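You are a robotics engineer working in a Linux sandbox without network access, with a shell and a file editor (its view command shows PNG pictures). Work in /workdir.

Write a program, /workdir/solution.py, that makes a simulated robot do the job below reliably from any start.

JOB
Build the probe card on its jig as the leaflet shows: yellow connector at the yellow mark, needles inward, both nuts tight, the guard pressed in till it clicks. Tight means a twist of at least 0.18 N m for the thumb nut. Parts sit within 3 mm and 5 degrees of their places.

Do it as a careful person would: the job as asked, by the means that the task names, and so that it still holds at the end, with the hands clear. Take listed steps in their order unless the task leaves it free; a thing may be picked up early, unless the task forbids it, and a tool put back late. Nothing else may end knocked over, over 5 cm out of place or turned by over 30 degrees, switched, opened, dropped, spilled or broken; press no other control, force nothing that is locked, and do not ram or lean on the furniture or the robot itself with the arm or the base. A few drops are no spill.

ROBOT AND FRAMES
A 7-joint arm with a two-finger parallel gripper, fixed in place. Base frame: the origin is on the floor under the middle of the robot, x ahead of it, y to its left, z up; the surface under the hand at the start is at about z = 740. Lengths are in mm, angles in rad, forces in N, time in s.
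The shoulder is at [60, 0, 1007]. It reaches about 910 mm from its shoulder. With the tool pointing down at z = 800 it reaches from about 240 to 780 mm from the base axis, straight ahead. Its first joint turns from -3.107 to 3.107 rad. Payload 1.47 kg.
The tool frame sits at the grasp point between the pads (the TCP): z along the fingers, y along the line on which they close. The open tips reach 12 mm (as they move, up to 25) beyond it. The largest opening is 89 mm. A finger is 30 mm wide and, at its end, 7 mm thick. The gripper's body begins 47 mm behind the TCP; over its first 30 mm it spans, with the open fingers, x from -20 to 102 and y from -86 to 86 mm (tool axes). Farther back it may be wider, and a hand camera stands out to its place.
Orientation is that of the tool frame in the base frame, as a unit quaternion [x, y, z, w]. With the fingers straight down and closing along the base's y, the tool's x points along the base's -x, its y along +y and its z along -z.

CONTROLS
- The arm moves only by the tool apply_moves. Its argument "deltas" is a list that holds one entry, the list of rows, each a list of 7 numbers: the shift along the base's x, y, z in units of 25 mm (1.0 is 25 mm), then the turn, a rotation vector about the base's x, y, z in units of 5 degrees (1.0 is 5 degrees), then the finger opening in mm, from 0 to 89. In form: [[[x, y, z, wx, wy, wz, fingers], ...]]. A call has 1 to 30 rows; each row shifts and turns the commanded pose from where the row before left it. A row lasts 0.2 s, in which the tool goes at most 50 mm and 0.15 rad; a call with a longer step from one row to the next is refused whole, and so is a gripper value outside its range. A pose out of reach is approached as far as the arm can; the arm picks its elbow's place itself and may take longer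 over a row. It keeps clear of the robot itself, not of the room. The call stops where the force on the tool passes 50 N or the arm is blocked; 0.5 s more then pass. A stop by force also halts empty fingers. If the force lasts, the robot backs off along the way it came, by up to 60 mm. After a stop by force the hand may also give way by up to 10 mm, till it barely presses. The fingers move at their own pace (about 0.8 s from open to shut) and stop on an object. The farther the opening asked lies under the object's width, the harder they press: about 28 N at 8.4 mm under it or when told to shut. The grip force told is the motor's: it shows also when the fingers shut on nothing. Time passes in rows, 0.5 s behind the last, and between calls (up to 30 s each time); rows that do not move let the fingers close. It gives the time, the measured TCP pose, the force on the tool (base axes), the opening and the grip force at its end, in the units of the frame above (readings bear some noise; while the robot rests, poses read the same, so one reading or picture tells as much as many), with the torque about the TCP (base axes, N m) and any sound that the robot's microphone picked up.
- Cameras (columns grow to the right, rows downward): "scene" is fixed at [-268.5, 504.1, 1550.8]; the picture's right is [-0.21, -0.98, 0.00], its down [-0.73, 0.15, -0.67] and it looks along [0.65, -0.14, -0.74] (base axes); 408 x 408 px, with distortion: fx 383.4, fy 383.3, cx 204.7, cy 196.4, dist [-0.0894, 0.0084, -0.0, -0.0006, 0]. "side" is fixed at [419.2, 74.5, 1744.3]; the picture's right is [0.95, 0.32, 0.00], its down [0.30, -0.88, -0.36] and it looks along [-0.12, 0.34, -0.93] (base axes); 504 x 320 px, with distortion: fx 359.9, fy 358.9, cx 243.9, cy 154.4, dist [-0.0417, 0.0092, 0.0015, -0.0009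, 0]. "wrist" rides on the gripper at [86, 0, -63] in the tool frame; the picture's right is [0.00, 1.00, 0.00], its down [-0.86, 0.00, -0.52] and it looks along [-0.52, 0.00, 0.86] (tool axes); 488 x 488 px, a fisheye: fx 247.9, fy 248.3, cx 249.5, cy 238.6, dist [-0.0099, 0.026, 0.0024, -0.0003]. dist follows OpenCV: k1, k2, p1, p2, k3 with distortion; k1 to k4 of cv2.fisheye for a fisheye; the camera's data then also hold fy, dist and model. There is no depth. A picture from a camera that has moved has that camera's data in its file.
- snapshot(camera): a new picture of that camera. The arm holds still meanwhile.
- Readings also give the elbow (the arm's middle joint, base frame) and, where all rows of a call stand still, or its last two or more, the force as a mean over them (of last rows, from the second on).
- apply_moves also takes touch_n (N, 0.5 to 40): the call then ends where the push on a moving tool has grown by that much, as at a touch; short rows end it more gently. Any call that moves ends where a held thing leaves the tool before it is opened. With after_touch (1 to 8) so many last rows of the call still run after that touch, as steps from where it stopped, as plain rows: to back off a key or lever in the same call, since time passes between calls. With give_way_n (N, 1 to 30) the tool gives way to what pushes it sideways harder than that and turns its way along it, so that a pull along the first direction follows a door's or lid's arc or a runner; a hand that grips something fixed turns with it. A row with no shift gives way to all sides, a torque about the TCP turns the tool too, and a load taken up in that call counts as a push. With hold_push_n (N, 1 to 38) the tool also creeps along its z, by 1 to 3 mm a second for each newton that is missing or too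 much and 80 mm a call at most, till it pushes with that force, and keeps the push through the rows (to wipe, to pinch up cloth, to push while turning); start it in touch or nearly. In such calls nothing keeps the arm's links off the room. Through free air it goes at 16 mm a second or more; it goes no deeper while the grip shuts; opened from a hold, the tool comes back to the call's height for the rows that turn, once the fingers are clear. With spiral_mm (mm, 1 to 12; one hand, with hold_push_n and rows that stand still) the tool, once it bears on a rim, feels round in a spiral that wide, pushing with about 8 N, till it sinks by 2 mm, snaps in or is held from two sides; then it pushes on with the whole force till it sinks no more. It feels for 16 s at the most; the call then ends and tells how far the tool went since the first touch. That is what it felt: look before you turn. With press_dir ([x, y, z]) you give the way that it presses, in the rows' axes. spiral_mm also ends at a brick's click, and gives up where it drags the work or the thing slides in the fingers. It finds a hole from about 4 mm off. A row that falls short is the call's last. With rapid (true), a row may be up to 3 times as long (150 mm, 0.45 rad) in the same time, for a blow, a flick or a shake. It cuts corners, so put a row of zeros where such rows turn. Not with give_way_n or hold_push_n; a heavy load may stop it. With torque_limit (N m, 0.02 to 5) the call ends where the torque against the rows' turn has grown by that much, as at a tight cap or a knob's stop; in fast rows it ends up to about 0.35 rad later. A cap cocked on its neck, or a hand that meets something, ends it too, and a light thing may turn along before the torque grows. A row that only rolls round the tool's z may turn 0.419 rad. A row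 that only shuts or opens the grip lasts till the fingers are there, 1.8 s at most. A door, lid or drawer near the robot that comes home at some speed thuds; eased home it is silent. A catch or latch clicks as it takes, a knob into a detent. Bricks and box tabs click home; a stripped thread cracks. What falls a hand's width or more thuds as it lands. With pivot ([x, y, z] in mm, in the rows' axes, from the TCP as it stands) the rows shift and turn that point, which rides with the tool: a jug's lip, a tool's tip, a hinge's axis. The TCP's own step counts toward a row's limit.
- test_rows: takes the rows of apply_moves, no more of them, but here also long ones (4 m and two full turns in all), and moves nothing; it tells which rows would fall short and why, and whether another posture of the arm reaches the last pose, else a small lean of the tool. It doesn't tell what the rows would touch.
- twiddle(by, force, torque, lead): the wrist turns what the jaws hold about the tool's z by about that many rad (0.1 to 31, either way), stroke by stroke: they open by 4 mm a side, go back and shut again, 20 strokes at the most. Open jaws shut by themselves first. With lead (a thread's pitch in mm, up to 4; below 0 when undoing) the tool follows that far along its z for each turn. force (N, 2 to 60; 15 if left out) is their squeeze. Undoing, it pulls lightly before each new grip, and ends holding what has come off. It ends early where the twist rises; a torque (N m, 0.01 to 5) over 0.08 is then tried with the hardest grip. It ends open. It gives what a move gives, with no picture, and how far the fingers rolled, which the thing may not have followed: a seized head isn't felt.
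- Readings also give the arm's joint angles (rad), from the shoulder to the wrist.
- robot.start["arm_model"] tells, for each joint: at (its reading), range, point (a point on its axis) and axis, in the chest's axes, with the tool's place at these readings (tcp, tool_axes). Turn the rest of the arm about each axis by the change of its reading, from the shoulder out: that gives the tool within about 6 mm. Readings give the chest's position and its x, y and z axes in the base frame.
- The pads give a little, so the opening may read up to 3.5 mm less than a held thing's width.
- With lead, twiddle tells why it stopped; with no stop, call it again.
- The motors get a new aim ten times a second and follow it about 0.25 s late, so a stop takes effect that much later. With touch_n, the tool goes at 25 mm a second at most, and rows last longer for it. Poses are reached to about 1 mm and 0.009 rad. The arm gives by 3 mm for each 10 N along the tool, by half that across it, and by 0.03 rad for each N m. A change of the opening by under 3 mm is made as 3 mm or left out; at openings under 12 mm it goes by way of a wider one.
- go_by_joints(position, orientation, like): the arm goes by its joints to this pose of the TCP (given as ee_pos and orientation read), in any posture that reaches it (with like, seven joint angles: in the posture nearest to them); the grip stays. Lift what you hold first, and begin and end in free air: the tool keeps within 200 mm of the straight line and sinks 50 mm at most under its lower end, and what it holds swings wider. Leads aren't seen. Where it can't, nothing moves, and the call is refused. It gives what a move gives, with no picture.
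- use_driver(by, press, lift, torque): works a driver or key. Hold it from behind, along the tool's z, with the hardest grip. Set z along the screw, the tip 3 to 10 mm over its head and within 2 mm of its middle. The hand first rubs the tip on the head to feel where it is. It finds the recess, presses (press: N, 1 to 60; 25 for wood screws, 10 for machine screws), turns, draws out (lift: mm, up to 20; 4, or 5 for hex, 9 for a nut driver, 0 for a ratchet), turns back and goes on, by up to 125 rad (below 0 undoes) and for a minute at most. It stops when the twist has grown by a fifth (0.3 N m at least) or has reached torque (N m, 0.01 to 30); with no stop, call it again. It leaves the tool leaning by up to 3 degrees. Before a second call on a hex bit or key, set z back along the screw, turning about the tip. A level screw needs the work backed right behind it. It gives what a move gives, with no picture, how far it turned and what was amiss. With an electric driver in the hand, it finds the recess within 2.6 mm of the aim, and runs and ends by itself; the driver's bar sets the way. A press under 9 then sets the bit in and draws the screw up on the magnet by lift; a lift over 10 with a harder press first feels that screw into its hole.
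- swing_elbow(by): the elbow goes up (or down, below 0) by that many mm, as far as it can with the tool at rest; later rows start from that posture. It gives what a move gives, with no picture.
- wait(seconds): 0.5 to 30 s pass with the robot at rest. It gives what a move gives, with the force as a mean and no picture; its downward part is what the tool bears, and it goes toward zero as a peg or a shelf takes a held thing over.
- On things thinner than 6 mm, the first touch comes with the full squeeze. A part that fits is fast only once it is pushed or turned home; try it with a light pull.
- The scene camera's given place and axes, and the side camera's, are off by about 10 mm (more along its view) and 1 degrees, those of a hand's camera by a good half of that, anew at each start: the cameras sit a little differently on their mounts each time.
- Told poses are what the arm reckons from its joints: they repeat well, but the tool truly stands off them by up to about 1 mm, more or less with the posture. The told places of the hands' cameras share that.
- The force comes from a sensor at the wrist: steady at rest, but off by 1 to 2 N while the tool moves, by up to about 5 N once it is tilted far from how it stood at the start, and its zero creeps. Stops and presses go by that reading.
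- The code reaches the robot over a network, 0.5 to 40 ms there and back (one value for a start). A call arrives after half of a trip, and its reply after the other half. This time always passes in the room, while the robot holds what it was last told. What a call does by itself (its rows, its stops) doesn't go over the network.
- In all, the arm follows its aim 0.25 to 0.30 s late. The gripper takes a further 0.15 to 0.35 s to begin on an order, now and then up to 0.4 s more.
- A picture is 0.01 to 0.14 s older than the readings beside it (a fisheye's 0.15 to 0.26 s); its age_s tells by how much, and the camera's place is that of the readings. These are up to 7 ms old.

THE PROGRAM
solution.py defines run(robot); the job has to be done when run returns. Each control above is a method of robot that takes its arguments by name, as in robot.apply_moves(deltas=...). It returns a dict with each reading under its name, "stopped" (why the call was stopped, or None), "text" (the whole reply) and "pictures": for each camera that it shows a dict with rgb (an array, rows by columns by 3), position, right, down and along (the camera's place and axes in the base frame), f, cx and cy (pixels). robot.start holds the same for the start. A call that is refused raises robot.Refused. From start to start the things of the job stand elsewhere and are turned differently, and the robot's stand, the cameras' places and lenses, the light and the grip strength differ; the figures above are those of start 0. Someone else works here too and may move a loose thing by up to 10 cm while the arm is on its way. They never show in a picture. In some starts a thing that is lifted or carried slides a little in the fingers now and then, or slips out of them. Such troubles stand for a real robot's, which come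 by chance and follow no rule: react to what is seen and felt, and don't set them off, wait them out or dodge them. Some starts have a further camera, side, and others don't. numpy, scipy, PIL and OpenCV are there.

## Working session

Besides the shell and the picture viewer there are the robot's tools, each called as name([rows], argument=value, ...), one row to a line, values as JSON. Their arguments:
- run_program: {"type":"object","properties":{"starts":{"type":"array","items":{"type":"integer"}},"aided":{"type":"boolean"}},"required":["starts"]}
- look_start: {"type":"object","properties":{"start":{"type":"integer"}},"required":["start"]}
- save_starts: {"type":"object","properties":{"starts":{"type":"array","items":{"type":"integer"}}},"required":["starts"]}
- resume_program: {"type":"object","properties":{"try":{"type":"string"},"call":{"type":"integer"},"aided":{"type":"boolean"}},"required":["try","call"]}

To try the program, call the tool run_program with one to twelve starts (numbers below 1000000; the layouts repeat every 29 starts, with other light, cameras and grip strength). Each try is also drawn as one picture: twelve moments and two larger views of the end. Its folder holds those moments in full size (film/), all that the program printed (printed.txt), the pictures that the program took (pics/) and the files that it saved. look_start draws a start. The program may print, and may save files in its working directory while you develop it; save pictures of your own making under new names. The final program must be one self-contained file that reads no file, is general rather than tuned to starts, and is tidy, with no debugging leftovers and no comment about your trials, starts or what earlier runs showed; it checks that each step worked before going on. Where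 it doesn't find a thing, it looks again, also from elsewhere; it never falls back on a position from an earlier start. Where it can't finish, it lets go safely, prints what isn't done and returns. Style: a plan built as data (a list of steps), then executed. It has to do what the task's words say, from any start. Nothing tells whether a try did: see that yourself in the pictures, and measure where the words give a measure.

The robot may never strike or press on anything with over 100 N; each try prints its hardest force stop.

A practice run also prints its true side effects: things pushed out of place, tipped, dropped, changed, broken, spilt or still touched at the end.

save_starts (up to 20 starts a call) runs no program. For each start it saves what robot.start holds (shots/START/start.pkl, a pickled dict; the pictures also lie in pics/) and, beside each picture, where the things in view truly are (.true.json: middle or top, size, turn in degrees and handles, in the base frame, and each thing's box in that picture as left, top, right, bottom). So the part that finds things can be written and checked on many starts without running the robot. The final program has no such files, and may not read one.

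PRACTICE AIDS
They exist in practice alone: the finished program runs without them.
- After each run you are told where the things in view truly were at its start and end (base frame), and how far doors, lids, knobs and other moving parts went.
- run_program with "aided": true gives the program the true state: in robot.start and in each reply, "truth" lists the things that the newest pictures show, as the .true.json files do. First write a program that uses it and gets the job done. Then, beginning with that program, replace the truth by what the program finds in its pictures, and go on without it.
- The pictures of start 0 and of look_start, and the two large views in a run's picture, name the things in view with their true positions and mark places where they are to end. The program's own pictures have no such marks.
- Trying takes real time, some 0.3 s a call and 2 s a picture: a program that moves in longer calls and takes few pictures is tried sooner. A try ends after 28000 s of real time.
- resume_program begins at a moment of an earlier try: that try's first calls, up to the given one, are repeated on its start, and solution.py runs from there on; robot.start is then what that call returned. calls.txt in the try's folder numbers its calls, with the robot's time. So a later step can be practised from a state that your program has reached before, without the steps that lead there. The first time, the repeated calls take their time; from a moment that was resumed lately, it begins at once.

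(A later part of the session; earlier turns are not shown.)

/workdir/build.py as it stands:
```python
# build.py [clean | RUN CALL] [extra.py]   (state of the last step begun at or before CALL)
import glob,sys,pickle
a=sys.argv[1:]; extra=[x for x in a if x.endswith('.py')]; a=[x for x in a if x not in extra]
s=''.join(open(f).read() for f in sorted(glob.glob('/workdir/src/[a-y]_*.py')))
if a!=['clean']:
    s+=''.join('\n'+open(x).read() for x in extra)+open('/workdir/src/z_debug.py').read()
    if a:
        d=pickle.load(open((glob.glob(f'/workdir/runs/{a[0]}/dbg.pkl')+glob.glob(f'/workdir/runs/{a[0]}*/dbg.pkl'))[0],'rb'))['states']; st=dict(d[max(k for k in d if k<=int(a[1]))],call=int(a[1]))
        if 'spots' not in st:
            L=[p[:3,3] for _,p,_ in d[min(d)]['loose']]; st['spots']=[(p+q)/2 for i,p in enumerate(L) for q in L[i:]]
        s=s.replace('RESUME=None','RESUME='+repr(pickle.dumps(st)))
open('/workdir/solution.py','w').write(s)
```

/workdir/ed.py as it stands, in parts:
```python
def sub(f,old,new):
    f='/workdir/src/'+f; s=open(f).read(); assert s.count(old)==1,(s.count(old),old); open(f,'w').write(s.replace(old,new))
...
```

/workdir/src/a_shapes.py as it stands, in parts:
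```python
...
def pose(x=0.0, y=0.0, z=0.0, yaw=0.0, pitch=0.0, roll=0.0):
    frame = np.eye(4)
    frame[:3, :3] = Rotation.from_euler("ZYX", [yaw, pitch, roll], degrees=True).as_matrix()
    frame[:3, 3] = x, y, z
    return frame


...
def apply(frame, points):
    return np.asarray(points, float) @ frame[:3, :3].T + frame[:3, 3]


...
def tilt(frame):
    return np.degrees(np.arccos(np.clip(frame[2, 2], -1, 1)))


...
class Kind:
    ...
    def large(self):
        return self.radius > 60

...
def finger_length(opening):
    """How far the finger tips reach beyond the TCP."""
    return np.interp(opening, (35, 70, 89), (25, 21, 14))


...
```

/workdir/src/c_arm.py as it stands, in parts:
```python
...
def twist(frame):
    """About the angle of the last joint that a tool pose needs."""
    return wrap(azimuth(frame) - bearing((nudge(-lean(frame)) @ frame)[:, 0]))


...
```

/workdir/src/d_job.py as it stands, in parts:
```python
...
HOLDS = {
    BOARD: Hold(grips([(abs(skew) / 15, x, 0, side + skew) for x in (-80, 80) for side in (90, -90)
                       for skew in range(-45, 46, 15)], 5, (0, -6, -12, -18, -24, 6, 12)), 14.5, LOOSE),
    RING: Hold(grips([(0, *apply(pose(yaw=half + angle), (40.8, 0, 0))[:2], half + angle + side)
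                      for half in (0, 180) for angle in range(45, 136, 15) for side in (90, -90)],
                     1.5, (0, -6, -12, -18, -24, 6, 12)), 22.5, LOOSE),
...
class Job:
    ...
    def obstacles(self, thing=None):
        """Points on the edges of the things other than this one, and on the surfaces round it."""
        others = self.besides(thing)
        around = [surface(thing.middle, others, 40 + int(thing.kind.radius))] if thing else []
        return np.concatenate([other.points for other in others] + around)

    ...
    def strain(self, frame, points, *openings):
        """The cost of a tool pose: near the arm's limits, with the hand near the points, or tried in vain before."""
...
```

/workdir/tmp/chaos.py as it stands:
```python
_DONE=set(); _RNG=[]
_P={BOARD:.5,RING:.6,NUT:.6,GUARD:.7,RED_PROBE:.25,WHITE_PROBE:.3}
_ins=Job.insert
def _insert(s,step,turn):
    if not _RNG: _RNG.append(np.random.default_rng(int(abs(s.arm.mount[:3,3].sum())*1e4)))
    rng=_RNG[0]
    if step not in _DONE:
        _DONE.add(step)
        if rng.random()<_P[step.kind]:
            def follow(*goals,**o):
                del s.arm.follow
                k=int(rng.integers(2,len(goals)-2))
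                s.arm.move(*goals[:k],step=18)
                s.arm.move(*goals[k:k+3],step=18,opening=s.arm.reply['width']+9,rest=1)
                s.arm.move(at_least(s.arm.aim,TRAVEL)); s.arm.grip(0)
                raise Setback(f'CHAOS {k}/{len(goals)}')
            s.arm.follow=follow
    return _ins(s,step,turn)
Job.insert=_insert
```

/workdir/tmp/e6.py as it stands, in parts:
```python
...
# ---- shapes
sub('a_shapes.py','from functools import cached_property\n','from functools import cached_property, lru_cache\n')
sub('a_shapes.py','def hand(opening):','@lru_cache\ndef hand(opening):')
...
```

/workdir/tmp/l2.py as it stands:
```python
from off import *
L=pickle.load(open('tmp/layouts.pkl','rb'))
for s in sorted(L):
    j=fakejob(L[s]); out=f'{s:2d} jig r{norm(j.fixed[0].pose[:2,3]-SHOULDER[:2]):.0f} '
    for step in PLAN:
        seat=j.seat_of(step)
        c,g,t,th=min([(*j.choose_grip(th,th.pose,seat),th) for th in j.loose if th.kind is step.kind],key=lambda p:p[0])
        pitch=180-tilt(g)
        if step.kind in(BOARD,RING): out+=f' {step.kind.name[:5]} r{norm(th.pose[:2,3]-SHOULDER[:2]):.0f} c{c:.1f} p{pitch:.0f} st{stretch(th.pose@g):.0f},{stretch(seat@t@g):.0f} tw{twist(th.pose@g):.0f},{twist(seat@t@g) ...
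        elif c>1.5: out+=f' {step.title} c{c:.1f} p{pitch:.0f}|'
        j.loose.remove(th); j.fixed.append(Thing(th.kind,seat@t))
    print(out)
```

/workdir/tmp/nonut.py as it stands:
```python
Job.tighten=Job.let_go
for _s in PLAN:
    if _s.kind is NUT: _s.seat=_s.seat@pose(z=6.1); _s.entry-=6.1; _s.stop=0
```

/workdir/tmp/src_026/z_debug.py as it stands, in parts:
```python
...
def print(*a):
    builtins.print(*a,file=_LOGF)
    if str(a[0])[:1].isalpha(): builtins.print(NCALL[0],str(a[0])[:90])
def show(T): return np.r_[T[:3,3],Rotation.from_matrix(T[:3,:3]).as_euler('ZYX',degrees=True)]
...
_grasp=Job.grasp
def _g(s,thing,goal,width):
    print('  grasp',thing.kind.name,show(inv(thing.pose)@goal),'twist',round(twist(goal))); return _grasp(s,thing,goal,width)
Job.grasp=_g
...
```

```bash
cd /workdir && diff tmp/src_026/d_job.py src/d_job.py | head -400; nproc
```

```text
8c8
<     """A way in which a fallen part lies, and the turn about the y axis that takes it toward upright."""
---
>     """A way in which a part comes to lie, such that the fingers can close on it along the y axis."""
11,13c11
<     tips: tuple         # x and z of the finger tips, from the part's middle
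<     take: float = 25    # the tool's pitch as it takes the part
<     leave: float = -65  # and as it sets it down
---
>     turn: float = 0.0   # about that axis, that takes it toward upright
22c20,21
<     rests: tuple = ()
---
>     core: tuple = ()    # the bounds of the region that the fingers may pinch when it has fallen
>     rests: tuple = (Rest(pose(), 0),)
31a31,55
> def pinches(kind, rest):
>     """Yields the ways to pinch a part at rest: a cost, the tips' pose from the core's middle, and a turn.
> 
>     Those that cannot set it down turned toward upright cost more: they only take it to where the hand has room.
>     """
>     bounds = np.array(HOLDS[kind].core)
>     centred = rest.pose @ pose(*-bounds.mean(axis=0))
>     core = apply(centred, list(product(*np.linspace(*bounds, 9).T)))
>     floors = {turn: apply(pose(pitch=turn) @ centred, kind.edges[:, 0])[:, 2].min() for turn in (0, rest.turn)}
> 
>     def overhang(tips, turn):
>         """How much nearer to the table the tips come than they should, with the part turned so."""
>         return max(0, floors[turn] + 1.2 - apply(pose(pitch=turn) @ tips, [(-15.5, 0, 0), (15.5, 0, 0)])[:, 2].min())
> 
>     for way, pitch, shift, depth in product((1, -1), (-65, -15, 0, 12, 25), range(-20, 21, 2), range(-4, 13, 2)):
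>         tips = tool(0, 0, 0, 90 - 90 * way, pitch) @ pose(x=shift, z=depth)
>         x, _, z = apply(inv(tips), core).T
>         bite = np.mean(np.clip((15.5 - abs(x)) / 3, 0, 1) * np.clip(-z / 2, 0, 1))
>         if bite > 0.06 and not overhang(tips, 0):
>             cost = 1 / bite + abs(shift) / 12 + abs(pitch) / 15
>             yield cost + 20, tips, 0
>             if rest.turn and -66 < pitch - way * rest.turn < 26 and overhang(tips, rest.turn) < 5:
>                 yield cost + 1.5 * overhang(tips, rest.turn), tips, rest.turn
> 
> 
34,38c58,61
< PROBE_HOLD = Hold(grips([(0, 0, 0, 0), (0, 0, 0, 180)], 7.5, (0, -6, 6, -12, 12)), 10, SNUG, (
<     Rest(pose(roll=90), 18, (0, 3)),
<     Rest(pose(roll=-90), 18, (0, 3)),
<     Rest(pose(roll=180), 10, (0, 0)),
<     Rest(pose(yaw=180, pitch=90), 10, (-6.5, -3))))
---
> PROBE_HOLD = Hold(grips([(0, 0, 0, 0), (0, 0, 0, 180)], 7.5, (0, -6, 6, -12, 12)), 10, SNUG,
>                   core=((-14, -4, 1), (14, 4, 17)),
>                   rests=(Rest(pose(), 10), Rest(pose(roll=90), 18, 90), Rest(pose(roll=-90), 18, 90),
>                          Rest(pose(roll=180), 10, 90), Rest(pose(yaw=180, pitch=90), 10, 90)))
45,52c68,72
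<     GUARD: Hold(grips(ALL_ROUND, 14, (0,)), 17, SNUG, (
<         Rest(pose(pitch=-153), 74, (0, -7.5)),
<         Rest(pose(pitch=180), 74, (0, -7.5)))),
<     NUT: Hold(grips(ALL_ROUND, 5.5, (0,)), 25.5, SNUG, (
<         Rest(pose(pitch=180), 25.5, (-8.5, 9.7), take=-65, leave=25),
<         Rest(pose(pitch=90), 25.5, (-3.5, 2.5), take=-65, leave=25),
<         Rest(pose(pitch=-90), 25.5, (-4, -5)),
<         Rest(pose(pitch=-43), 25.5, (-5, -3), take=10, leave=-33))),
---
>     GUARD: Hold(grips(ALL_ROUND, 14, (0,)), 17, SNUG, core=((0, 0, 8), (0, 0, 12)),
>                 rests=(Rest(pose(), 74), Rest(pose(pitch=-153), 74, 90), Rest(pose(pitch=180), 74, 90))),
>     NUT: Hold(grips(ALL_ROUND, 5.5, (0,)), 25.5, SNUG, core=((0, 0, 6.5), (0, 0, 14.3)),
>               rests=(Rest(pose(), 25.5), Rest(pose(pitch=180), 25.5, 90), Rest(pose(pitch=-90), 25.5, 90),
>                      Rest(pose(pitch=-43), 25.5, 43))),
79c99
< ATTEMPTS = 7
---
> ATTEMPTS = 9
83a104,108
> def transfer(thing, source, target):
>     source.remove(thing)
>     target.append(thing)
> 
> 
90,91c115,118
<         self.held = None        # the part in the fingers, posed in the tool frame
<         self.taken_at = None    # the tool pose in which it was picked up
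---
>         self.part = None        # the one among them that was last taken
>         self.held = None        # that part while it is in the fingers, posed in the tool frame
>         self.taken_at = None    # the tool pose in which it was taken
>         self.misses = []        # the tool poses in which the fingers failed to get a part
104c131,134
<         return np.concatenate([other.points for other in self.besides(thing)])
---
>         """Points on the edges of the things other than this one, and on the surfaces round it."""
>         others = self.besides(thing)
>         around = [surface(thing.middle, others, 40 + int(thing.kind.radius))] if thing else []
>         return np.concatenate([other.points for other in others] + around)
184c214
<     def take_stock(self, views, kinds):
---
>     def take_stock(self, views, kinds, least):
196c226
<                         and not ground(thing.middle, known)):
---
>                         and surface(thing.middle, known)[0, 2] < TABLE + 1):
199c229
<                 if wanted and thing.support > 0.55 and all(apart(thing.pose, other.pose) > 25 for other in self.loose):
---
>                 if wanted and thing.support > least and all(apart(thing.pose, other.pose) > 25 for other in self.loose):
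206c236
<         above = np.r_[place[:2], max(TRAVEL, place[2] + 75)]
---
>         above = np.r_[place[:2], max(TRAVEL, place[2] + 65 + kind.patch)]
209c239
<             self.arm.travel(min(frames, key=lambda frame: round(self.strain(frame, 20, points), 0)), opening=20)
---
>             self.arm.travel(min(frames, key=lambda frame: round(self.strain(frame, points, 20), 0)), opening=20)
211,215c241,244
<         place = (strays(views, kind, others, place, 2 * kind.patch + 10) or [place])[0]
<         found = []
<         for lying in (pose(), *(rest.pose for rest in HOLDS[kind].rests)):
<             start = Thing(kind, pose(*place) @ lying @ pose(*-kind.middle))
<             drop = start.elevation - ground(place, others)
---
>         places, found = strays(views, kind, others, place, 2 * kind.patch + 10)[:1], []
>         for place, rest in product(places + [place] * (kind.large or not places), HOLDS[kind].rests):
>             start = Thing(kind, pose(*place) @ rest.pose @ pose(*-kind.middle))
>             drop = start.elevation + TABLE - surface(place, others)[0, 2]
217c246
<                 seen = search(view, kind, raised(start.pose, -lower), others)
---
>                 seen = search(view, kind, raised(start.pose, -lower), others, ANY_WAY if kind.large else ON_TABLE)
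226,227c255,256
<     def strain(self, frame, opening, points):
<         """The cost of a tool pose: near the arm's limits, or with the hand near other things."""
---
>     def strain(self, frame, points, *openings):
>         """The cost of a tool pose: near the arm's limits, with the hand near the points, or tried in vain before."""
230c259
<         if reach > FULL_STRETCH or not least <= abs(twist(frame)) <= most:
---
>         if reach > FULL_STRETCH or tilt(frame) < 110 or not least <= abs(twist(frame)) <= most:
233,236c262,269
<         room = [solid.distance(apply(inv(solid.frame), local)).min(initial=99)
<                 for solid in (*hand(opening).solids[:-1], CAMERA_HOUSING)]
<         crowding = max(0, 3 - min(room[:-1])) + max(0, 20 - room[-1]) / 5 + max(0, 4 - room[-1])
<         return max(0, reach - FULL_STRETCH + 8) / 4 + (abs(twist(frame)) / 150) ** 8 + crowding
---
>         near = local[np.abs(local).max(axis=1) < 80]
>         fingers = min(solid.distance(apply(inv(solid.frame), near)).min(initial=99)
>                       for opening in openings for solid in hand(opening).solids[:-1])
>         housing = CAMERA_HOUSING.distance(local).min(initial=99)
>         room = min(fingers, housing)
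>         return (max(0, reach - FULL_STRETCH + 8) / 4 + (abs(twist(frame)) / 150) ** 8
>                 + max(0, 3 - fingers) + max(0, 20 - housing) / 5 + (25 - 10 * room) * (room < 0.3)
>                 + 8 * sum(norm(frame - miss) < 4 for miss in self.misses))
243,244c276,277
<                 cost += self.strain(start @ grip, hold.width + SPARE, points)
<                 options += [(cost + self.strain(turned @ grip, hold.width + SPARE, points), grip, inv(seat) @ turned)
---
>                 cost += self.strain(start @ grip, points, hold.width + SPARE)
>                 options += [(cost + self.strain(turned @ grip, points, hold.width + SPARE), grip, inv(seat) @ turned)
248,249c281,282
<     def grasp(self, thing, goal, width):
<         """Comes down over the loose thing and shuts the fingers on it."""
---
>     def grasp(self, thing, goal, width, leeway=2.5):
>         """Comes down over the thing, to within the leeway of the goal, and shuts the fingers on it."""
250a284
>         self.misses.append(goal)
252c286
<         if arm.move(goal, step=5, touch_n=5) and arm.pose[2, 3] > goal[2, 3] + 2.5:
---
>         if arm.move(goal, step=5, touch_n=5) and arm.pose[2, 3] > goal[2, 3] + leeway:
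254d287
<         self.loose.remove(thing)
256c289
<         self.held, self.taken_at = Thing(thing.kind, inv(arm.pose) @ thing.pose), arm.pose
---
>         self.part, self.held, self.taken_at = thing, Thing(thing.kind, inv(arm.pose) @ thing.pose), arm.pose
259a293
>         self.misses.pop()
263a298
>         transfer(thing, self.loose, self.unseen)
271,272d305
<                 self.loose.remove(thing)
<                 self.unseen.append(thing)
283c316
<         points, outline = self.obstacles(thing), thing.kind.edges[:, 0]
---
>         points, outline = np.concatenate([other.points for other in self.besides(thing)]), thing.kind.edges[:, 0]
296d328
<         self.unseen.pop()
298c330
<         self.loose.append(thing)
---
>         transfer(thing, self.unseen, self.loose)
304c336
<                  for thing in self.loose if thing.kind is step.kind and tilt(thing.pose) < 20}
---
>                  for thing in self.loose if thing.kind is step.kind}
317c349
<         if self.held.kind.radius > 60 and abs(twist(goal) - twist(arm.aim)) > 20:
---
>         if self.held.kind.large and abs(twist(goal) - twist(arm.aim)) > 20:
346c378
<         if part.kind.radius > 60 and max(thing.support for thing in fits) < 0.5:
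---
>         if part.kind.large and max(thing.support for thing in fits) < 0.5:
384,385c416
<         self.unseen.append(self.carried())
<         self.held = None
---
>         self.part.pose, self.held = self.carried().pose, None
409,410c440,441
<         self.arm.travel(at_least(self.arm.aim, TRAVEL + (40 if step.kind.radius > 60 else 0)))
<         view, part = self.arm.look(), self.unseen[-1]
---
>         self.arm.travel(at_least(self.arm.aim, TRAVEL + (40 if step.kind.large else 0)))
>         view, part = self.arm.look(), self.part
417,418c448,449
<         self.unseen.remove(part)
<         self.fixed.append(seen)
---
>         part.pose = seen.pose
>         transfer(part, self.unseen, self.fixed)
437,438c468,472
<     def ways_up(self, thing):
<         """Yields, for a fallen part: a cost, a grip, its width, and the pitch of the tool at which to let go.
---
>     def lies_ready(self, thing):
>         """Whether the part is about upright, with room for one of its usual grips."""
>         hold, points = HOLDS[thing.kind], self.obstacles(thing)
>         costs = [self.strain(thing.pose @ grip, points, hold.width + SPARE) for _, grip in hold.grips]
>         return not hold.core or tilt(thing.pose) < 35 and (min(costs) < 12 or min(costs) == np.inf)
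440,451c474,484
<         The part is either turned toward upright or, at a higher cost, only taken to where the hand has room.
<         """
<         for rest in HOLDS[thing.kind].rests:
<             back, depth = pose(z=-finger_length(rest.width)), min(rest.tips[1], -2.5)
<             for frame in thing.kind.alike(thing.pose, 5):
<                 frame = frame @ inv(rest.pose)
<                 level = pose(*thing.middle, bearing(frame[:, 0]))
<                 if tilt(frame) < 8 and thing.elevation < 2.5:
<                     tips = tool(rest.tips[0], 0, rest.tips[1] - thing.elevation, 0, rest.take)
<                     yield tilt(frame), level @ tips @ back, rest.width, rest.leave
<                 for heading in (0, 180) if tilt(frame) < 60 else ():
<                     yield tilt(frame) + 6, level @ tool(0, 0, depth, heading) @ back, rest.width, 0
---
>     def ways_up(self, thing):
>         """Yields, for a fallen part: a cost, a tool pose, the part's width, and the tool's lean once it is turned."""
>         hold = HOLDS[thing.kind]
>         centre = apply(thing.pose, np.mean(hold.core, axis=0))
>         for rest in hold.rests:
>             frames = [frame @ inv(rest.pose) for frame in thing.kind.alike(thing.pose, 15)]
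>             frames = [frame for frame in frames if tilt(frame) < 48]
>             for frame, (cost, tips, turn) in product(frames, pinches(thing.kind, rest) if frames else ()):
>                 yaw, slope, roll = Rotation.from_matrix(frame[:3, :3]).as_euler("ZYX", degrees=True)
>                 goal = pose(*centre, yaw, slope, roll * (abs(roll) > 10)) @ tips @ pose(z=-finger_length(rest.width))
>                 yield cost + (abs(slope) + 2 * abs(roll)) / 10, goal, rest.width, pose(pitch=turn) @ tips
455,459c488,493
<         points = self.obstacles(thing)
<         ways = [(cost + self.strain(grip, width + SPARE, points), grip, width, pitch)
<                 for cost, grip, width, pitch in self.ways_up(thing)]
<         cost, grip, width, pitch = min(ways, key=lambda way: way[0], default=(np.inf, None, 0, 0))
<         if cost == np.inf:
---
>         points, best = self.obstacles(thing), (np.inf,)
>         for cost, goal, width, leaving in sorted(self.ways_up(thing), key=lambda way: way[0]):
>             for spare in (SPARE, 5) if cost < best[0] else ():
>                 total = cost + (SPARE - spare) / 2 + self.strain(goal, points, width + spare, width - 6)
>                 best = min(best, (total, goal, width, spare, leaving), key=lambda way: way[0])
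>         if best[0] == np.inf:
461,462c495,498
<         self.arm.travel(at_least(raised(grip, 35), TRAVEL), opening=width + SPARE)
<         self.grasp(thing, grip, width)
---
>         _, goal, width, spare, leaving = best
>         self.arm.travel(at_least(raised(goal, 35), TRAVEL), opening=width + spare)
>         self.grasp(thing, goal, width, leeway=5)
>         points = self.obstacles()
465c501
<             frame = twisted(spot, angle) @ pose(pitch=-pitch)
---
>             frame = twisted(spot, angle) @ inv(tool(0, 0, 0, bearing(-leaving[:, 0]))) @ leaving
471c507
<             return max(0, 130 - room) / 10 + abs(reach - 500) / 40 + self.strain(frame, width + SPARE, points)
---
>             return max(0, 130 - room) / 10 + abs(reach - 500) / 40 + self.strain(frame, points, width + SPARE)
476c512
<         """Looks for an unseen part and stands it up if it has fallen over."""
---
>         """Looks for an unseen part and stands it up in the open unless it lies ready."""
478,482c514,518
<         for place in strays(views, kind, self.besides(), missing.middle, 400):
<             for _ in range(5):
<                 thing = self.examine(kind, place)
<                 if thing.support < 0.55 or any(norm(thing.middle - other.middle) < 8
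<                                                for other in self.besides() if other.kind is kind):
---
>         for place in [missing.middle] * kind.large + strays(views, kind, self.besides(), missing.middle, 400):
>             for _ in range(6):
>                 seen = self.examine(kind, place)
>                 if seen.support < 0.55 or any(norm(seen.middle - other.middle) < 8
>                                               for other in self.besides() if other.kind is kind):
484,489c520,523
<                 self.unseen.remove(missing)
<                 self.loose.append(thing)
<                 if tilt(thing.pose) < 20:
<                     return
<                 self.turn_over(thing)
<                 missing = self.unseen[-1]
---
>                 missing.pose, missing.support = seen.pose, seen.support
>                 if self.lies_ready(missing):
>                     return transfer(missing, self.unseen, self.loose)
>                 self.turn_over(missing)
498,502c532,535
<             if tilt(thing.pose) > 20 or backed(views, thing, self.besides(thing), 2).support < 0.45:
<                 self.loose.remove(thing)
<                 self.unseen.append(thing)
<         self.take_stock(views, (BOARD, RING))
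<         for missing in list(self.unseen):
---
>             if backed(views, thing, self.besides(thing), 2).support < 0.45:
>                 transfer(thing, self.loose, self.unseen)
>         self.take_stock(views, (BOARD, RING), 0.8)
>         for missing in sorted(self.unseen, key=lambda thing: -thing.kind.radius):
511c544
<         self.take_stock(self.survey((-60, 60)) + views, HOLDS)
---
>         self.take_stock(self.survey((-60, 60)) + views, HOLDS, CONFIRMED)
2
```

```bash
cd /workdir && export PYTHONPATH=.:$PYTHONPATH && cat off.py && python3 - <<'E'
from ed import *
sub('d_job.py','''                goal = pose(*centre, yaw, slope, roll * (abs(roll) > 10)) @ tips @ pose(z=-finger_length(rest.width))
                yield cost + (abs(slope) + 2 * abs(roll)) / 10, goal, rest.width, pose(pitch=turn) @ tips
''','''                goal = pose(*centre, yaw, slope, roll * (abs(roll) > 10)) @ tips @ pose(z=-finger_length(rest.width))
                if not turn or on_table and tilt(frame) < 12:
                    yield cost + (abs(slope) + 2 * abs(roll)) / 10, goal, rest.width, pose(pitch=turn) @ tips
''')
sub('d_job.py','''        hold = HOLDS[thing.kind]
        centre = apply(thing.pose, np.mean(hold.core, axis=0))
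''','''        hold, on_table = HOLDS[thing.kind], thing.elevation < 3
        centre = apply(thing.pose, np.mean(hold.core, axis=0))
''')
sub('z_debug.py','''def _g(s,thing,goal,width):
    print('  grasp',thing.kind.name,show(inv(thing.pose)@goal),'twist',round(twist(goal))); return _grasp(s,thing,goal,width)''','''def _g(s,thing,goal,width,**k):
    print('  grasp',thing.kind.name,show(inv(thing.pose)@goal),'twist',round(twist(goal)),'tilt',round(180-tilt(goal)),'strain',round(s.strain(goal,s.obstacles(thing),s.arm.opening),1)); return _grasp(s,thing,goal,width,**k)''')
E
python3 build.py clean; python3 tmp/o5.py
```

```text
from ov import *
def things_of(L): return [Thing(KINDS[n],p,u) for n,p,u in L]
def plainview(d,n,mount,width=20):
    p=dict(d['pics'][n]); p['rgb']=cv2.imdecode(p['jpg'],1); return View(p,mount,[Thing(hand(width),toolof(p))])
def fakejob(st):
    j=Job.__new__(Job); j.fixed=things_of(st['fixed']); j.loose=things_of(st['loose']); j.unseen=[]; return j
def truths(d,n):
    T=d['truth'].get(n); return (T['things'] if isinstance(T,dict) else T) or []
026_start1 260
   take pitch -1 roll -0 tw 9 open 29.0 strain 0.8 core in tips [10.  0. -2.] | leave pitch 0 tw -86 at [281. 457. 768.] part z [0.5  0.87 0.01] x_z 0.00 1.2s
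026_start2 159
   take pitch 25 roll 0 tw 65 open 23 strain 3.3 core in tips [ 0. -0.  4.] | leave pitch -65 tw 88 at [176. 482. 767.] part z [0.17 0.99 0.  ] x_z -1.00 0.5s
026_start3 116
   take pitch 0 roll 20 tw -73 open 29.0 strain 2.2 core in tips [16. -0. -0.] | leave pitch 0 tw -87 at [201. 488. 770.] part z [0.33 0.94 0.  ] x_z -0.00 2.8s
026_start4 148
   take pitch -0 roll 0 tw -112 open 29.0 strain 38.9 core in tips [ 8.  0. -2.] | leave pitch 12 tw 85 at [218. 453. 771.] part z [-0.25 -0.96  0.16] x_z 0.00 4.3s
026_start5 329
   take pitch -0 roll 0 tw -50 open 29.0 strain 0.1 core in tips [16.  0. -2.] | leave pitch 0 tw 87 at [ 90. 471. 768.] part z [-0.01 -1.    0.01] x_z -0.00 1.3s
026_start5 581
   take pitch -6 roll 0 tw 3 open 30.5 strain 29.8 core in tips [-4.  0.  2.] | leave pitch 0 tw 85 at [527. 177. 773.] part z [-0.1  -0.05 -0.99] x_z -0.08 51.9s
026_start2 116
   take pitch 21 roll -0 tw 113 open 21.0 strain 1.4 core in tips [0. 0. 4.] | leave pitch 12 tw 84 at [208. 476. 778.] part z [-0.03 -0.14  0.99] x_z 0.00 7.7s
red probe [ 0.  0. 90.] 0   take pitch 25 roll 0 tw -125 open 29.0 strain 1.2 core in tips [-0.  0.  4.] | leave pitch -65 tw -88 at [519. 158. 767.] part z [-0.96 -0.29  0.  ] x_z -1.00 0.4s
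red probe [ 0.  0. 90.] 130   take pitch 25 roll 0 tw 102 open 29.0 strain 1.5 core in tips [ 0. -0.  4.] | leave pitch -65 tw -88 at [519. 158. 767.] part z [-0.96 -0.29  0.  ] x_z -1.00 0.4s
red probe [  0.   0. -90.] 0   take pitch 25 roll 0 tw -124 open 29.0 strain 1.2 core in tips [-0.  0.  4.] | leave pitch -65 tw -88 at [518. 157. 767.] part z [0.96 0.29 0.  ] x_z -1.00 0.4s
red probe [  0.   0. -90.] 130   take pitch 25 roll 0 tw 103 open 29.0 strain 1.5 core in tips [-0. -0.  4.] | leave pitch -65 tw -88 at [518. 157. 767.] part z [ 0.96  0.29 -0.  ] x_z -1.00 0.4s
red probe [  0.   0. 180.] 0   take pitch 25 roll 0 tw -125 open 21.0 strain 0.2 core in tips [ 0. -0.  2.] | leave pitch -65 tw -88 at [518. 159. 766.] part z [-0.29  0.96 -0.  ] x_z -1.00 0.4s
red probe [  0.   0. 180.] 130   take pitch 25 roll 0 tw 102 open 21.0 strain 0.0 core in tips [ 0. -0.  2.] | leave pitch -65 tw -88 at [518. 159. 766.] part z [-0.29  0.96 -0.  ] x_z -1.00 0.4s
red probe [180.  90.   0.] 0   take pitch 25 roll 0 tw -123 open 21.0 strain 0.2 core in tips [-6.  0.  2.] | leave pitch -65 tw -88 at [517. 162. 766.] part z [0. 0. 1.] x_z 0.00 0.5s
red probe [180.  90.   0.] 130   take pitch 25 roll 0 tw 100 open 21.0 strain 0.0 core in tips [-6. -0.  2.] | leave pitch -65 tw -88 at [517. 162. 766.] part z [0. 0. 1.] x_z -0.00 0.4s
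thumb nut [180.   0. 180.] 0   take pitch -65 roll -0 tw 71 open 36.5 strain 2.8 core in tips [-12.   0.  -0.] | leave pitch 25 tw 83 at [474. 151. 770.] part z [-0.46  0.89 -0.  ] x_z 0.97 0.9s
thumb nut [180.   0. 180.] 130   take pitch -65 roll 0 tw 76 open 36.5 strain 3.4 core in tips [-12.  -0.  -0.] | leave pitch 25 tw 83 at [474. 151. 770.] part z [-0.46  0.89 -0.  ] x_z -0.87 0.9s
thumb nut [  0. -90.   0.] 0   take pitch 25 roll 0 tw -123 open 36.5 strain 1.8 core in tips [-6.  0. -2.] | leave pitch -65 tw -87 at [516. 165. 766.] part z [-0.  0.  1.] x_z -0.00 0.9s
thumb nut [  0. -90.   0.] 130   take pitch 25 roll 0 tw 100 open 36.5 strain 1.5 core in tips [-6. -0. -2.] | leave pitch -65 tw -87 at [516. 165. 766.] part z [0. 0. 1.] x_z 0.00 0.8s
thumb nut [  0. -43.   0.] 0   take pitch 0 roll 0 tw -124 open 36.5 strain 0.2 core in tips [-8.  0. -4.] | leave pitch -43 tw -86 at [468. 160. 771.] part z [0. 0. 1.] x_z -0.00 2.3s
thumb nut [  0. -43.   0.] 130   take pitch 0 roll 0 tw 102 open 36.5 strain 0.0 core in tips [-8. -0. -4.] | leave pitch -43 tw -86 at [468. 160. 771.] part z [0. 0. 1.] x_z -0.00 2.5s
guard [180. -27. 180.] 0   take pitch 25 roll 0 tw -125 open 85.0 strain 0.2 core in tips [ 0.  0. -4.] | leave pitch -65 tw -87 at [469. 156. 780.] part z [-0.27  0.85  0.45] x_z 0.89 4.0s
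guard [180. -27. 180.] 130   take pitch 25 roll 0 tw 102 open 85.0 strain 0.0 core in tips [ 0. -0. -4.] | leave pitch -65 tw -87 at [469. 156. 780.] part z [-0.27  0.85  0.45] x_z 0.89 3.8s
guard [180.   0. 180.] 0   take pitch 25 roll 0 tw -95 open 85.0 strain 0.0 core in tips [-0.  0. -4.] | leave pitch -65 tw -87 at [469. 156. 784.] part z [-0.3   0.95 -0.  ] x_z 0.87 5.1s
guard [180.   0. 180.] 130   take pitch 25 roll 0 tw 88 open 85.0 strain 0.0 core in tips [-0. -0. -4.] | leave pitch -65 tw -87 at [469. 156. 784.] part z [-0.3   0.95 -0.  ] x_z 0.97 5.0s<sys>:0: UserWarning: Gimbal lock detected. Setting third angle to zero since it is not possible to uniquely determine all angles.
```

```bash
cd /workdir && export PYTHONPATH=.:$PYTHONPATH && sed -i 's/j.unseen=\[\]; return j/j.unseen=[]; j.misses=[]; return j/' off.py && head -5 ov.py && time python3 tmp/l2.py
```

```text
# ov.py RUN scale box(or -) pic...   overlays of logged fits
from dev import *
KINDS={k.name:k for k in (JIG,LEAFLET,*HOLDS)}
def loadrun(r): return pickle.load(open(glob.glob(f'/workdir/runs/{r}*/dbg.pkl')[0],'rb'))
def viewof(d,n,e=None):
 0 jig r572  board r655 c0.0 p0 st504,514 tw-68,16| clamp r625 c3.0 p0 st519,530 tw47,-54|
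 1 jig r621  board r685 c0.0 p0 st534,542 tw-69,1| clamp r681 c3.1 p0 st632,584 tw-44,-68|
 2 jig r618  board r683 c0.0 p0 st529,546 tw-78,6| clamp r684 c3.0 p0 st632,505 tw-37,73|
 3 jig r618  board r666 c0.0 p0 st516,546 tw-66,6| clamp r718 c3.1 p0 st603,579 tw70,-63|
 4 jig r572  board r658 c0.0 p0 st548,511 tw22,-14| clamp r661 c3.1 p0 st621,473 tw-65,35|
 5 jig r569  board r666 c0.0 p0 st557,494 tw21,-5| clamp r679 c3.1 p0 st575,458 tw43,62|
 6 jig r568  board r723 c0.0 p0 st568,502 tw-82,11| clamp r646 c3.2 p0 st531,467 tw-74,-38|
 7 jig r572  board r636 c0.3 p0 st622,493 tw127,1| clamp r674 c3.1 p0 st567,524 tw-50,41|
 9 jig r672  board r740 c1.0 p0 st620,591 tw16,-15| red probe 2 c2.6 p6| white probe 1 c1.6 p0| white probe 2 c1.5 p0| clamp r646 c3.1 p0 st531,630 tw74,-55|
10 jig r620  board r775 c0.0 p0 st625,554 tw-66,11| clamp r666 c3.1 p0 st573,573 tw24,-44|
11 jig r572  board r623 c0.1 p0 st471,512 tw109,-15| clamp r633 c3.2 p0 st594,460 tw-65,67|
12 jig r584  board r702 c0.0 p0 st559,532 tw-54,21| clamp r679 c3.0 p0 st578,532 tw37,-35|
13 jig r624  board r736 c1.6 p0 st627,543 tw159,0| clamp r605 c3.1 p0 st507,525 tw-31,-34|
15 jig r669  board r715 c0.0 p0 st564,603 tw-69,10| white probe 1 c1.5 p0| clamp r740 c3.3 p0 st624,629 tw78,-59|
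16 jig r669  board r780 cinf p12 st637,656 tw24,-155| white probe 1 c1.5 p0| clamp r704 c3.2 p0 st597,625 tw-48,50|
17 jig r623  board r762 c0.1 p0 st613,543 tw115,0| clamp r686 c3.1 p0 st597,525 tw-17,-34|
18 jig r568  board r625 c0.0 p0 st628,501 tw-95,-10| clamp r666 c3.1 p0 st582,467 tw10,40|
19 jig r630  board r614 c0.0 p0 st528,574 tw3,-18| clamp r703 c3.0 p0 st588,534 tw73,31|
20 jig r567  board r627 c0.0 p0 st492,495 tw-45,6| clamp r644 c3.1 p0 st592,464 tw37,-44|
21 jig r525  board r628 c0.0 p0 st484,469 tw-56,18| clamp r653 c3.0 p0 st593,429 tw25,-32|Traceback (most recent call last):
  File "/workdir/tmp/l2.py", line 8, in <module>
    pitch=180-tilt(g)
              ~~~~^^^
  File "<string>", line 70, in tilt
TypeError: 'NoneType' object is not subscriptable

real	1m48.865s
user	1m48.866s
sys	0m0.100s
```

```bash
cd /workdir && export PYTHONPATH=.:$PYTHONPATH && python3 build.py tmp/chaos.py tmp/nonut.py && python3 -c "import ast;ast.parse(open('solution.py').read())"
```

```text
(no output)
```

run_program(starts=[0,1,2,3,4,5], aided=true)

```text
start 0: the program crashed; ended at 140 s after 73 calls; force stops 0; side effects: none; picture: runs/027_start0/film.png
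truly, at the start (base frame, mm): probe board middle [244.0, 630.0, 751.0], turned 54.0 degrees; red probe middle [186.0, 457.0, 749.0], turned 35.0 degrees; white probe middle [416.0, 307.0, 749.0], turned -152.0 degrees; red probe middle [191.0, 393.0, 749.0], turned 49.0 degrees; white probe middle [430.0, 145.0, 749.0], turned 131.0 degrees; red probe middle [154.0, 513.0, 749.0], turned 33.0 degrees; white probe middle [419.0, 240.0, 749.0], turned 8.0 degrees; red probe middle [110.0, 547.0, 749.0], turned 48.0 degrees; white probe middle [502.0, 185.0, 749.0], turned -11.0 degrees; clamp ring middle [603.0, 313.0, 744.0], turned -169.0 degrees; thumb nut middle [239.0, 436.0, 747.0], turned 79.0 degrees; thumb nut middle [326.0, 275.0, 747.0], turned 169.0 degrees; needle guard middle [290.0, 359.0, 753.0], turned 116.0 degrees
truly, at the end (base frame, mm): probe board middle [409.0, 465.0, 765.0], turned -45.0 degrees; red probe middle [227.0, 481.0, 745.0], turned 66.0 degrees; white probe middle [416.0, 307.0, 749.0], turned -152.0 degrees; red probe middle [433.0, 447.0, 766.0], turned -23.0 degrees; white probe middle [430.0, 145.0, 749.0], turned 131.0 degrees; red probe middle [154.0, 513.0, 749.0], turned 33.0 degrees; white probe middle [419.0, 240.0, 749.0], turned 8.0 degrees; red probe middle [110.0, 547.0, 749.0], turned 48.0 degrees; white probe middle [502.0, 185.0, 749.0], turned -11.0 degrees; clamp ring middle [603.0, 313.0, 744.0], turned -169.0 degrees; thumb nut middle [239.0, 436.0, 747.0], turned 79.0 degrees; thumb nut middle [326.0, 275.0, 747.0], turned 169.0 degrees; needle guard middle [290.0, 359.0, 753.0], turned 116.0 degrees; probe card leaflet middle [588.0, 676.0, 873.0], turned -39.0 degrees
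59 red probe 2: CHAOS 6/18
73 END calls 73 pics 24 real 163s
Traceback (most recent call last):
  File "solution.py", line 1356, in run
    try: _run(Spy(robot))
         ~~~~^^^^^^^^^^^^
  File "solution.py", line 1220, in run
    job.do(to_do[0])
    ~~~~~~^^^^^^^^^^
  File "solution.py", line 1342, in _d
    return _do(s,step)
  File "solution.py", line 1206, in do
    self.recover(attempt)
    ~~~~~~~~~~~~^^^^^^^^^
  File "solution.py", line 1189, in recover
    self.retrieve(missing, views)
    ~~~~~~~~~~~~~^^^^^^^^^^^^^^^^
  File "solution.py", line 1167, in retrieve
    for place in [missing.middle] * kind.large + strays(views, kind, self.besides(), missing.middle, 400):
                 ~~~~~~~~~~~~~~~~~^~~~~~~~~~~~
TypeError: can't multiply sequence by non-int of type 'numpy.bool'

start 1: the program crashed; ended at 187 s after 101 calls; force stops 0; side effects: none; picture: runs/027_start1/film.png
truly, at the start (base frame, mm): probe board middle [426.0, 583.0, 751.0], turned 39.0 degrees; red probe middle [348.0, 444.0, 749.0], turned -28.0 degrees; white probe middle [490.0, 124.0, 749.0], turned 142.0 degrees; red probe middle [401.0, 353.0, 749.0], turned -29.0 degrees; white probe middle [579.0, 152.0, 749.0], turned 14.0 degrees; red probe middle [270.0, 387.0, 749.0], turned -47.0 degrees; white probe middle [645.0, 93.0, 749.0], turned -110.0 degrees; red probe middle [269.0, 474.0, 749.0], turned -70.0 degrees; white probe middle [579.0, 60.0, 749.0], turned 118.0 degrees; clamp ring middle [694.0, 247.0, 744.0], turned 93.0 degrees; thumb nut middle [324.0, 314.0, 747.0], turned 86.0 degrees; thumb nut middle [370.0, 247.0, 747.0], turned -113.0 degrees; needle guard middle [465.0, 232.0, 753.0], turned -135.0 degrees; paste pot middle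 [262.0, 658.0, 758.0], turned -45.0 degrees
truly, at the end (base frame, mm): probe board middle [550.0, 394.0, 765.0], turned -45.0 degrees; red probe middle [557.0, 418.0, 766.0], turned 68.0 degrees; white probe middle [490.0, 124.0, 749.0], turned 142.0 degrees; red probe middle [575.0, 377.0, 766.0], turned -22.0 degrees; white probe middle [579.0, 152.0, 749.0], turned 14.0 degrees; red probe middle [484.0, 315.0, 751.0], turned -108.0 degrees; white probe middle [645.0, 93.0, 749.0], turned -110.0 degrees; red probe middle [515.0, 401.0, 766.0], turned 158.0 degrees; white probe middle [579.0, 60.0, 749.0], turned 118.0 degrees; clamp ring middle [694.0, 247.0, 744.0], turned 93.0 degrees; thumb nut middle [324.0, 314.0, 747.0], turned 86.0 degrees; thumb nut middle [370.0, 247.0, 747.0], turned -113.0 degrees; needle guard middle [465.0, 232.0, 753.0], turned -135.0 degrees; probe card leaflet middle [738.0, 627.0, 873.0], turned -36.0 degrees
87 red probe 4: CHAOS 15/20
101 END calls 101 pics 30 real 221s
Traceback (most recent call last):
  File "solution.py", line 1356, in run
    try: _run(Spy(robot))
         ~~~~^^^^^^^^^^^^
  File "solution.py", line 1220, in run
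    job.do(to_do[0])
    ~~~~~~^^^^^^^^^^
  File "solution.py", line 1342, in _d
    return _do(s,step)
  File "solution.py", line 1206, in do
    self.recover(attempt)
    ~~~~~~~~~~~~^^^^^^^^^
  File "solution.py", line 1189, in recover
    self.retrieve(missing, views)
    ~~~~~~~~~~~~~^^^^^^^^^^^^^^^^
  File "solution.py", line 1167, in retrieve
    for place in [missing.middle] * kind.large + strays(views, kind, self.besides(), missing.middle, 400):
                 ~~~~~~~~~~~~~~~~~^~~~~~~~~~~~
TypeError: can't multiply sequence by non-int of type 'numpy.bool'

start 2: the program crashed; ended at 93 s after 46 calls; force stops 0; side effects: none; picture: runs/027_start2/film.png
truly, at the start (base frame, mm): probe board middle [352.0, 620.0, 751.0], turned 54.0 degrees; red probe middle [258.0, 413.0, 749.0], turned -67.0 degrees; white probe middle [508.0, 209.0, 749.0], turned 25.0 degrees; red probe middle [292.0, 470.0, 749.0], turned 72.0 degrees; white probe middle [474.0, 314.0, 749.0], turned -52.0 degrees; red probe middle [221.0, 458.0, 749.0], turned -149.0 degrees; white probe middle [562.0, 179.0, 749.0], turned 50.0 degrees; red probe middle [194.0, 512.0, 749.0], turned -100.0 degrees; white probe middle [643.0, 144.0, 749.0], turned 95.0 degrees; clamp ring middle [681.0, 291.0, 744.0], turned 45.0 degrees; thumb nut middle [439.0, 290.0, 747.0], turned -171.0 degrees; thumb nut middle [641.0, 370.0, 747.0], turned -155.0 degrees; needle guard middle [358.0, 380.0, 753.0], turned -122.0 degrees
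truly, at the end (base frame, mm): probe board middle [442.0, 420.0, 784.0], turned 28.0 degrees; red probe middle [258.0, 413.0, 749.0], turned -67.0 degrees; white probe middle [508.0, 209.0, 749.0], turned 25.0 degrees; red probe middle [292.0, 470.0, 749.0], turned 72.0 degrees; white probe middle [474.0, 314.0, 749.0], turned -52.0 degrees; red probe middle [221.0, 458.0, 749.0], turned -149.0 degrees; white probe middle [562.0, 179.0, 749.0], turned 50.0 degrees; red probe middle [194.0, 512.0, 749.0], turned -100.0 degrees; white probe middle [643.0, 144.0, 749.0], turned 95.0 degrees; clamp ring middle [681.0, 291.0, 744.0], turned 45.0 degrees; thumb nut middle [439.0, 290.0, 747.0], turned -171.0 degrees; thumb nut middle [641.0, 370.0, 747.0], turned -155.0 degrees; needle guard middle [344.0, 376.0, 753.0], turned -120.0 degrees; probe card leaflet middle [737.0, 533.0, 873.0], turned -46.0 degrees
32 board onto the studs: CHAOS 16/38
46 END calls 46 pics 18 real 120s
Traceback (most recent call last):
  File "solution.py", line 1356, in run
    try: _run(Spy(robot))
         ~~~~^^^^^^^^^^^^
  File "solution.py", line 1220, in run
    job.do(to_do[0])
    ~~~~~~^^^^^^^^^^
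  File "solution.py", line 1342, in _d
    return _do(s,step)
  File "solution.py", line 1206, in do
    self.recover(attempt)
    ~~~~~~~~~~~~^^^^^^^^^
  File "solution.py", line 1189, in recover
    self.retrieve(missing, views)
    ~~~~~~~~~~~~~^^^^^^^^^^^^^^^^
  File "solution.py", line 1167, in retrieve
    for place in [missing.middle] * kind.large + strays(views, kind, self.besides(), missing.middle, 400):
                 ~~~~~~~~~~~~~~~~~^~~~~~~~~~~~
TypeError: can't multiply sequence by non-int of type 'numpy.bool'

start 3: the program crashed; ended at 94 s after 46 calls; force stops 0; side effects: none; picture: runs/027_start3/film.png
truly, at the start (base frame, mm): probe board middle [370.0, 593.0, 751.0], turned 41.0 degrees; red probe middle [338.0, 432.0, 749.0], turned 105.0 degrees; white probe middle [582.0, 213.0, 749.0], turned -23.0 degrees; red probe middle [257.0, 425.0, 749.0], turned 158.0 degrees; white probe middle [482.0, 164.0, 749.0], turned -83.0 degrees; red probe middle [216.0, 535.0, 749.0], turned 170.0 degrees; white probe middle [544.0, 133.0, 749.0], turned -164.0 degrees; red probe middle [177.0, 453.0, 749.0], turned -158.0 degrees; white probe middle [632.0, 137.0, 749.0], turned 61.0 degrees; clamp ring middle [713.0, 299.0, 744.0], turned 164.0 degrees; thumb nut middle [346.0, 320.0, 747.0], turned -140.0 degrees; thumb nut middle [556.0, 278.0, 747.0], turned 81.0 degrees; needle guard middle [412.0, 275.0, 753.0], turned -131.0 degrees
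truly, at the end (base frame, mm): probe board middle [419.0, 435.0, 784.0], turned 32.0 degrees; red probe middle [282.0, 455.0, 749.0], turned -4.0 degrees; white probe middle [582.0, 213.0, 749.0], turned -23.0 degrees; red probe middle [257.0, 425.0, 749.0], turned 158.0 degrees; white probe middle [482.0, 164.0, 749.0], turned -83.0 degrees; red probe middle [216.0, 535.0, 749.0], turned 170.0 degrees; white probe middle [544.0, 133.0, 749.0], turned -164.0 degrees; red probe middle [177.0, 453.0, 749.0], turned -158.0 degrees; white probe middle [632.0, 137.0, 749.0], turned 61.0 degrees; clamp ring middle [713.0, 299.0, 744.0], turned 164.0 degrees; thumb nut middle [346.0, 320.0, 747.0], turned -140.0 degrees; thumb nut middle [556.0, 278.0, 747.0], turned 81.0 degrees; needle guard middle [412.0, 275.0, 753.0], turned -131.0 degrees
32 board onto the studs: CHAOS 9/35
46 END calls 46 pics 18 real 128s
Traceback (most recent call last):
  File "solution.py", line 1356, in run
    try: _run(Spy(robot))
         ~~~~^^^^^^^^^^^^
  File "solution.py", line 1220, in run
    job.do(to_do[0])
    ~~~~~~^^^^^^^^^^
  File "solution.py", line 1342, in _d
    return _do(s,step)
  File "solution.py", line 1206, in do
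    self.recover(attempt)
    ~~~~~~~~~~~~^^^^^^^^^
  File "solution.py", line 1189, in recover
    self.retrieve(missing, views)
    ~~~~~~~~~~~~~^^^^^^^^^^^^^^^^
  File "solution.py", line 1167, in retrieve
    for place in [missing.middle] * kind.large + strays(views, kind, self.besides(), missing.middle, 400):
                 ~~~~~~~~~~~~~~~~~^~~~~~~~~~~~
TypeError: can't multiply sequence by non-int of type 'numpy.bool'

start 4: the program crashed; ended at 181 s after 92 calls; force stops 0; side effects: none; picture: runs/027_start4/film.png
truly, at the start (base frame, mm): probe board middle [386.0, 579.0, 751.0], turned -58.0 degrees; red probe middle [290.0, 362.0, 749.0], turned -131.0 degrees; white probe middle [420.0, 151.0, 749.0], turned -21.0 degrees; red probe middle [336.0, 441.0, 749.0], turned -62.0 degrees; white probe middle [554.0, 154.0, 749.0], turned 33.0 degrees; red probe middle [258.0, 436.0, 749.0], turned 73.0 degrees; white probe middle [561.0, 67.0, 749.0], turned 100.0 degrees; red probe middle [188.0, 464.0, 749.0], turned -126.0 degrees; white probe middle [686.0, 121.0, 749.0], turned -169.0 degrees; clamp ring middle [668.0, 260.0, 744.0], turned 42.0 degrees; thumb nut middle [348.0, 230.0, 747.0], turned -96.0 degrees; thumb nut middle [472.0, 190.0, 747.0], turned -158.0 degrees; needle guard middle [353.0, 331.0, 753.0], turned 133.0 degrees
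truly, at the end (base frame, mm): probe board middle [515.0, 359.0, 765.0], turned -45.0 degrees; red probe middle [290.0, 362.0, 749.0], turned -131.0 degrees; white probe middle [420.0, 151.0, 749.0], turned -21.0 degrees; red probe middle [539.0, 342.0, 766.0], turned -22.0 degrees; white probe middle [554.0, 154.0, 749.0], turned 33.0 degrees; red probe middle [486.0, 392.0, 771.0], turned 68.0 degrees; white probe middle [561.0, 67.0, 749.0], turned 100.0 degrees; red probe middle [188.0, 464.0, 749.0], turned -126.0 degrees; white probe middle [686.0, 121.0, 749.0], turned -169.0 degrees; clamp ring middle [668.0, 260.0, 744.0], turned 42.0 degrees; thumb nut middle [348.0, 230.0, 747.0], turned -96.0 degrees; thumb nut middle [472.0, 190.0, 747.0], turned -158.0 degrees; needle guard middle [353.0, 331.0, 753.0], turned 133.0 degrees
29 board onto the studs: the part has slipped out of the fingers
78 red probe 2: the part has slipped out of the fingers
92 END calls 92 pics 32 real 197s
Traceback (most recent call last):
  File "solution.py", line 1356, in run
    try: _run(Spy(robot))
         ~~~~^^^^^^^^^^^^
  File "solution.py", line 1220, in run
    job.do(to_do[0])
    ~~~~~~^^^^^^^^^^
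  File "solution.py", line 1342, in _d
    return _do(s,step)
  File "solution.py", line 1206, in do
    self.recover(attempt)
    ~~~~~~~~~~~~^^^^^^^^^
  File "solution.py", line 1189, in recover
    self.retrieve(missing, views)
    ~~~~~~~~~~~~~^^^^^^^^^^^^^^^^
  File "solution.py", line 1167, in retrieve
    for place in [missing.middle] * kind.large + strays(views, kind, self.besides(), missing.middle, 400):
                 ~~~~~~~~~~~~~~~~~^~~~~~~~~~~~
TypeError: can't multiply sequence by non-int of type 'numpy.bool'

start 5: the program crashed; ended at 165 s after 76 calls; force stops 0; side effects: none; picture: runs/027_start5/film.png
truly, at the start (base frame, mm): probe board middle [312.0, 623.0, 751.0], turned -49.0 degrees; red probe middle [224.0, 399.0, 749.0], turned 28.0 degrees; white probe middle [390.0, 217.0, 749.0], turned 90.0 degrees; red probe middle [165.0, 528.0, 749.0], turned 31.0 degrees; white probe middle [538.0, 240.0, 749.0], turned -55.0 degrees; red probe middle [192.0, 497.0, 749.0], turned 23.0 degrees; white probe middle [441.0, 148.0, 749.0], turned 46.0 degrees; red probe middle [118.0, 472.0, 749.0], turned -175.0 degrees; white probe middle [516.0, 123.0, 749.0], turned 128.0 degrees; clamp ring middle [655.0, 329.0, 744.0], turned -46.0 degrees; thumb nut middle [253.0, 478.0, 747.0], turned -121.0 degrees; thumb nut middle [391.0, 311.0, 747.0], turned -19.0 degrees; needle guard middle [268.0, 333.0, 753.0], turned -54.0 degrees
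truly, at the end (base frame, mm): probe board middle [444.0, 429.0, 765.0], turned -45.0 degrees; red probe middle [224.0, 399.0, 749.0], turned 28.0 degrees; white probe middle [390.0, 217.0, 749.0], turned 90.0 degrees; red probe middle [165.0, 528.0, 749.0], turned 31.0 degrees; white probe middle [538.0, 240.0, 749.0], turned -55.0 degrees; red probe middle [289.0, 539.0, 749.0], turned 9.0 degrees; white probe middle [441.0, 148.0, 749.0], turned 46.0 degrees; red probe middle [468.0, 411.0, 766.0], turned -23.0 degrees; white probe middle [516.0, 123.0, 749.0], turned 128.0 degrees; clamp ring middle [655.0, 329.0, 744.0], turned -46.0 degrees; thumb nut middle [253.0, 478.0, 747.0], turned -121.0 degrees; thumb nut middle [391.0, 311.0, 747.0], turned -19.0 degrees; needle guard middle [268.0, 333.0, 753.0], turned -54.0 degrees; probe card leaflet middle [646.0, 639.0, 873.0], turned -52.0 degrees
62 red probe 2: CHAOS 11/20
76 END calls 76 pics 24 real 206s
Traceback (most recent call last):
  File "solution.py", line 1356, in run
    try: _run(Spy(robot))
         ~~~~^^^^^^^^^^^^
  File "solution.py", line 1220, in run
    job.do(to_do[0])
    ~~~~~~^^^^^^^^^^
  File "solution.py", line 1342, in _d
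    return _do(s,step)
  File "solution.py", line 1206, in do
    self.recover(attempt)
    ~~~~~~~~~~~~^^^^^^^^^
  File "solution.py", line 1189, in recover
    self.retrieve(missing, views)
    ~~~~~~~~~~~~~^^^^^^^^^^^^^^^^
  File "solution.py", line 1167, in retrieve
    for place in [missing.middle] * kind.large + strays(views, kind, self.besides(), missing.middle, 400):
                 ~~~~~~~~~~~~~~~~~^~~~~~~~~~~~
TypeError: can't multiply sequence by non-int of type 'numpy.bool'
```

```bash
cd /workdir && export PYTHONPATH=.:$PYTHONPATH && python3 - <<'E'
from ed import *
sub('a_shapes.py','return self.radius > 60','return bool(self.radius > 60)')
E
python3 -m pyflakes --version; python3 build.py tmp/chaos.py tmp/nonut.py
```

```text
python3.13: No module named pyflakes
```

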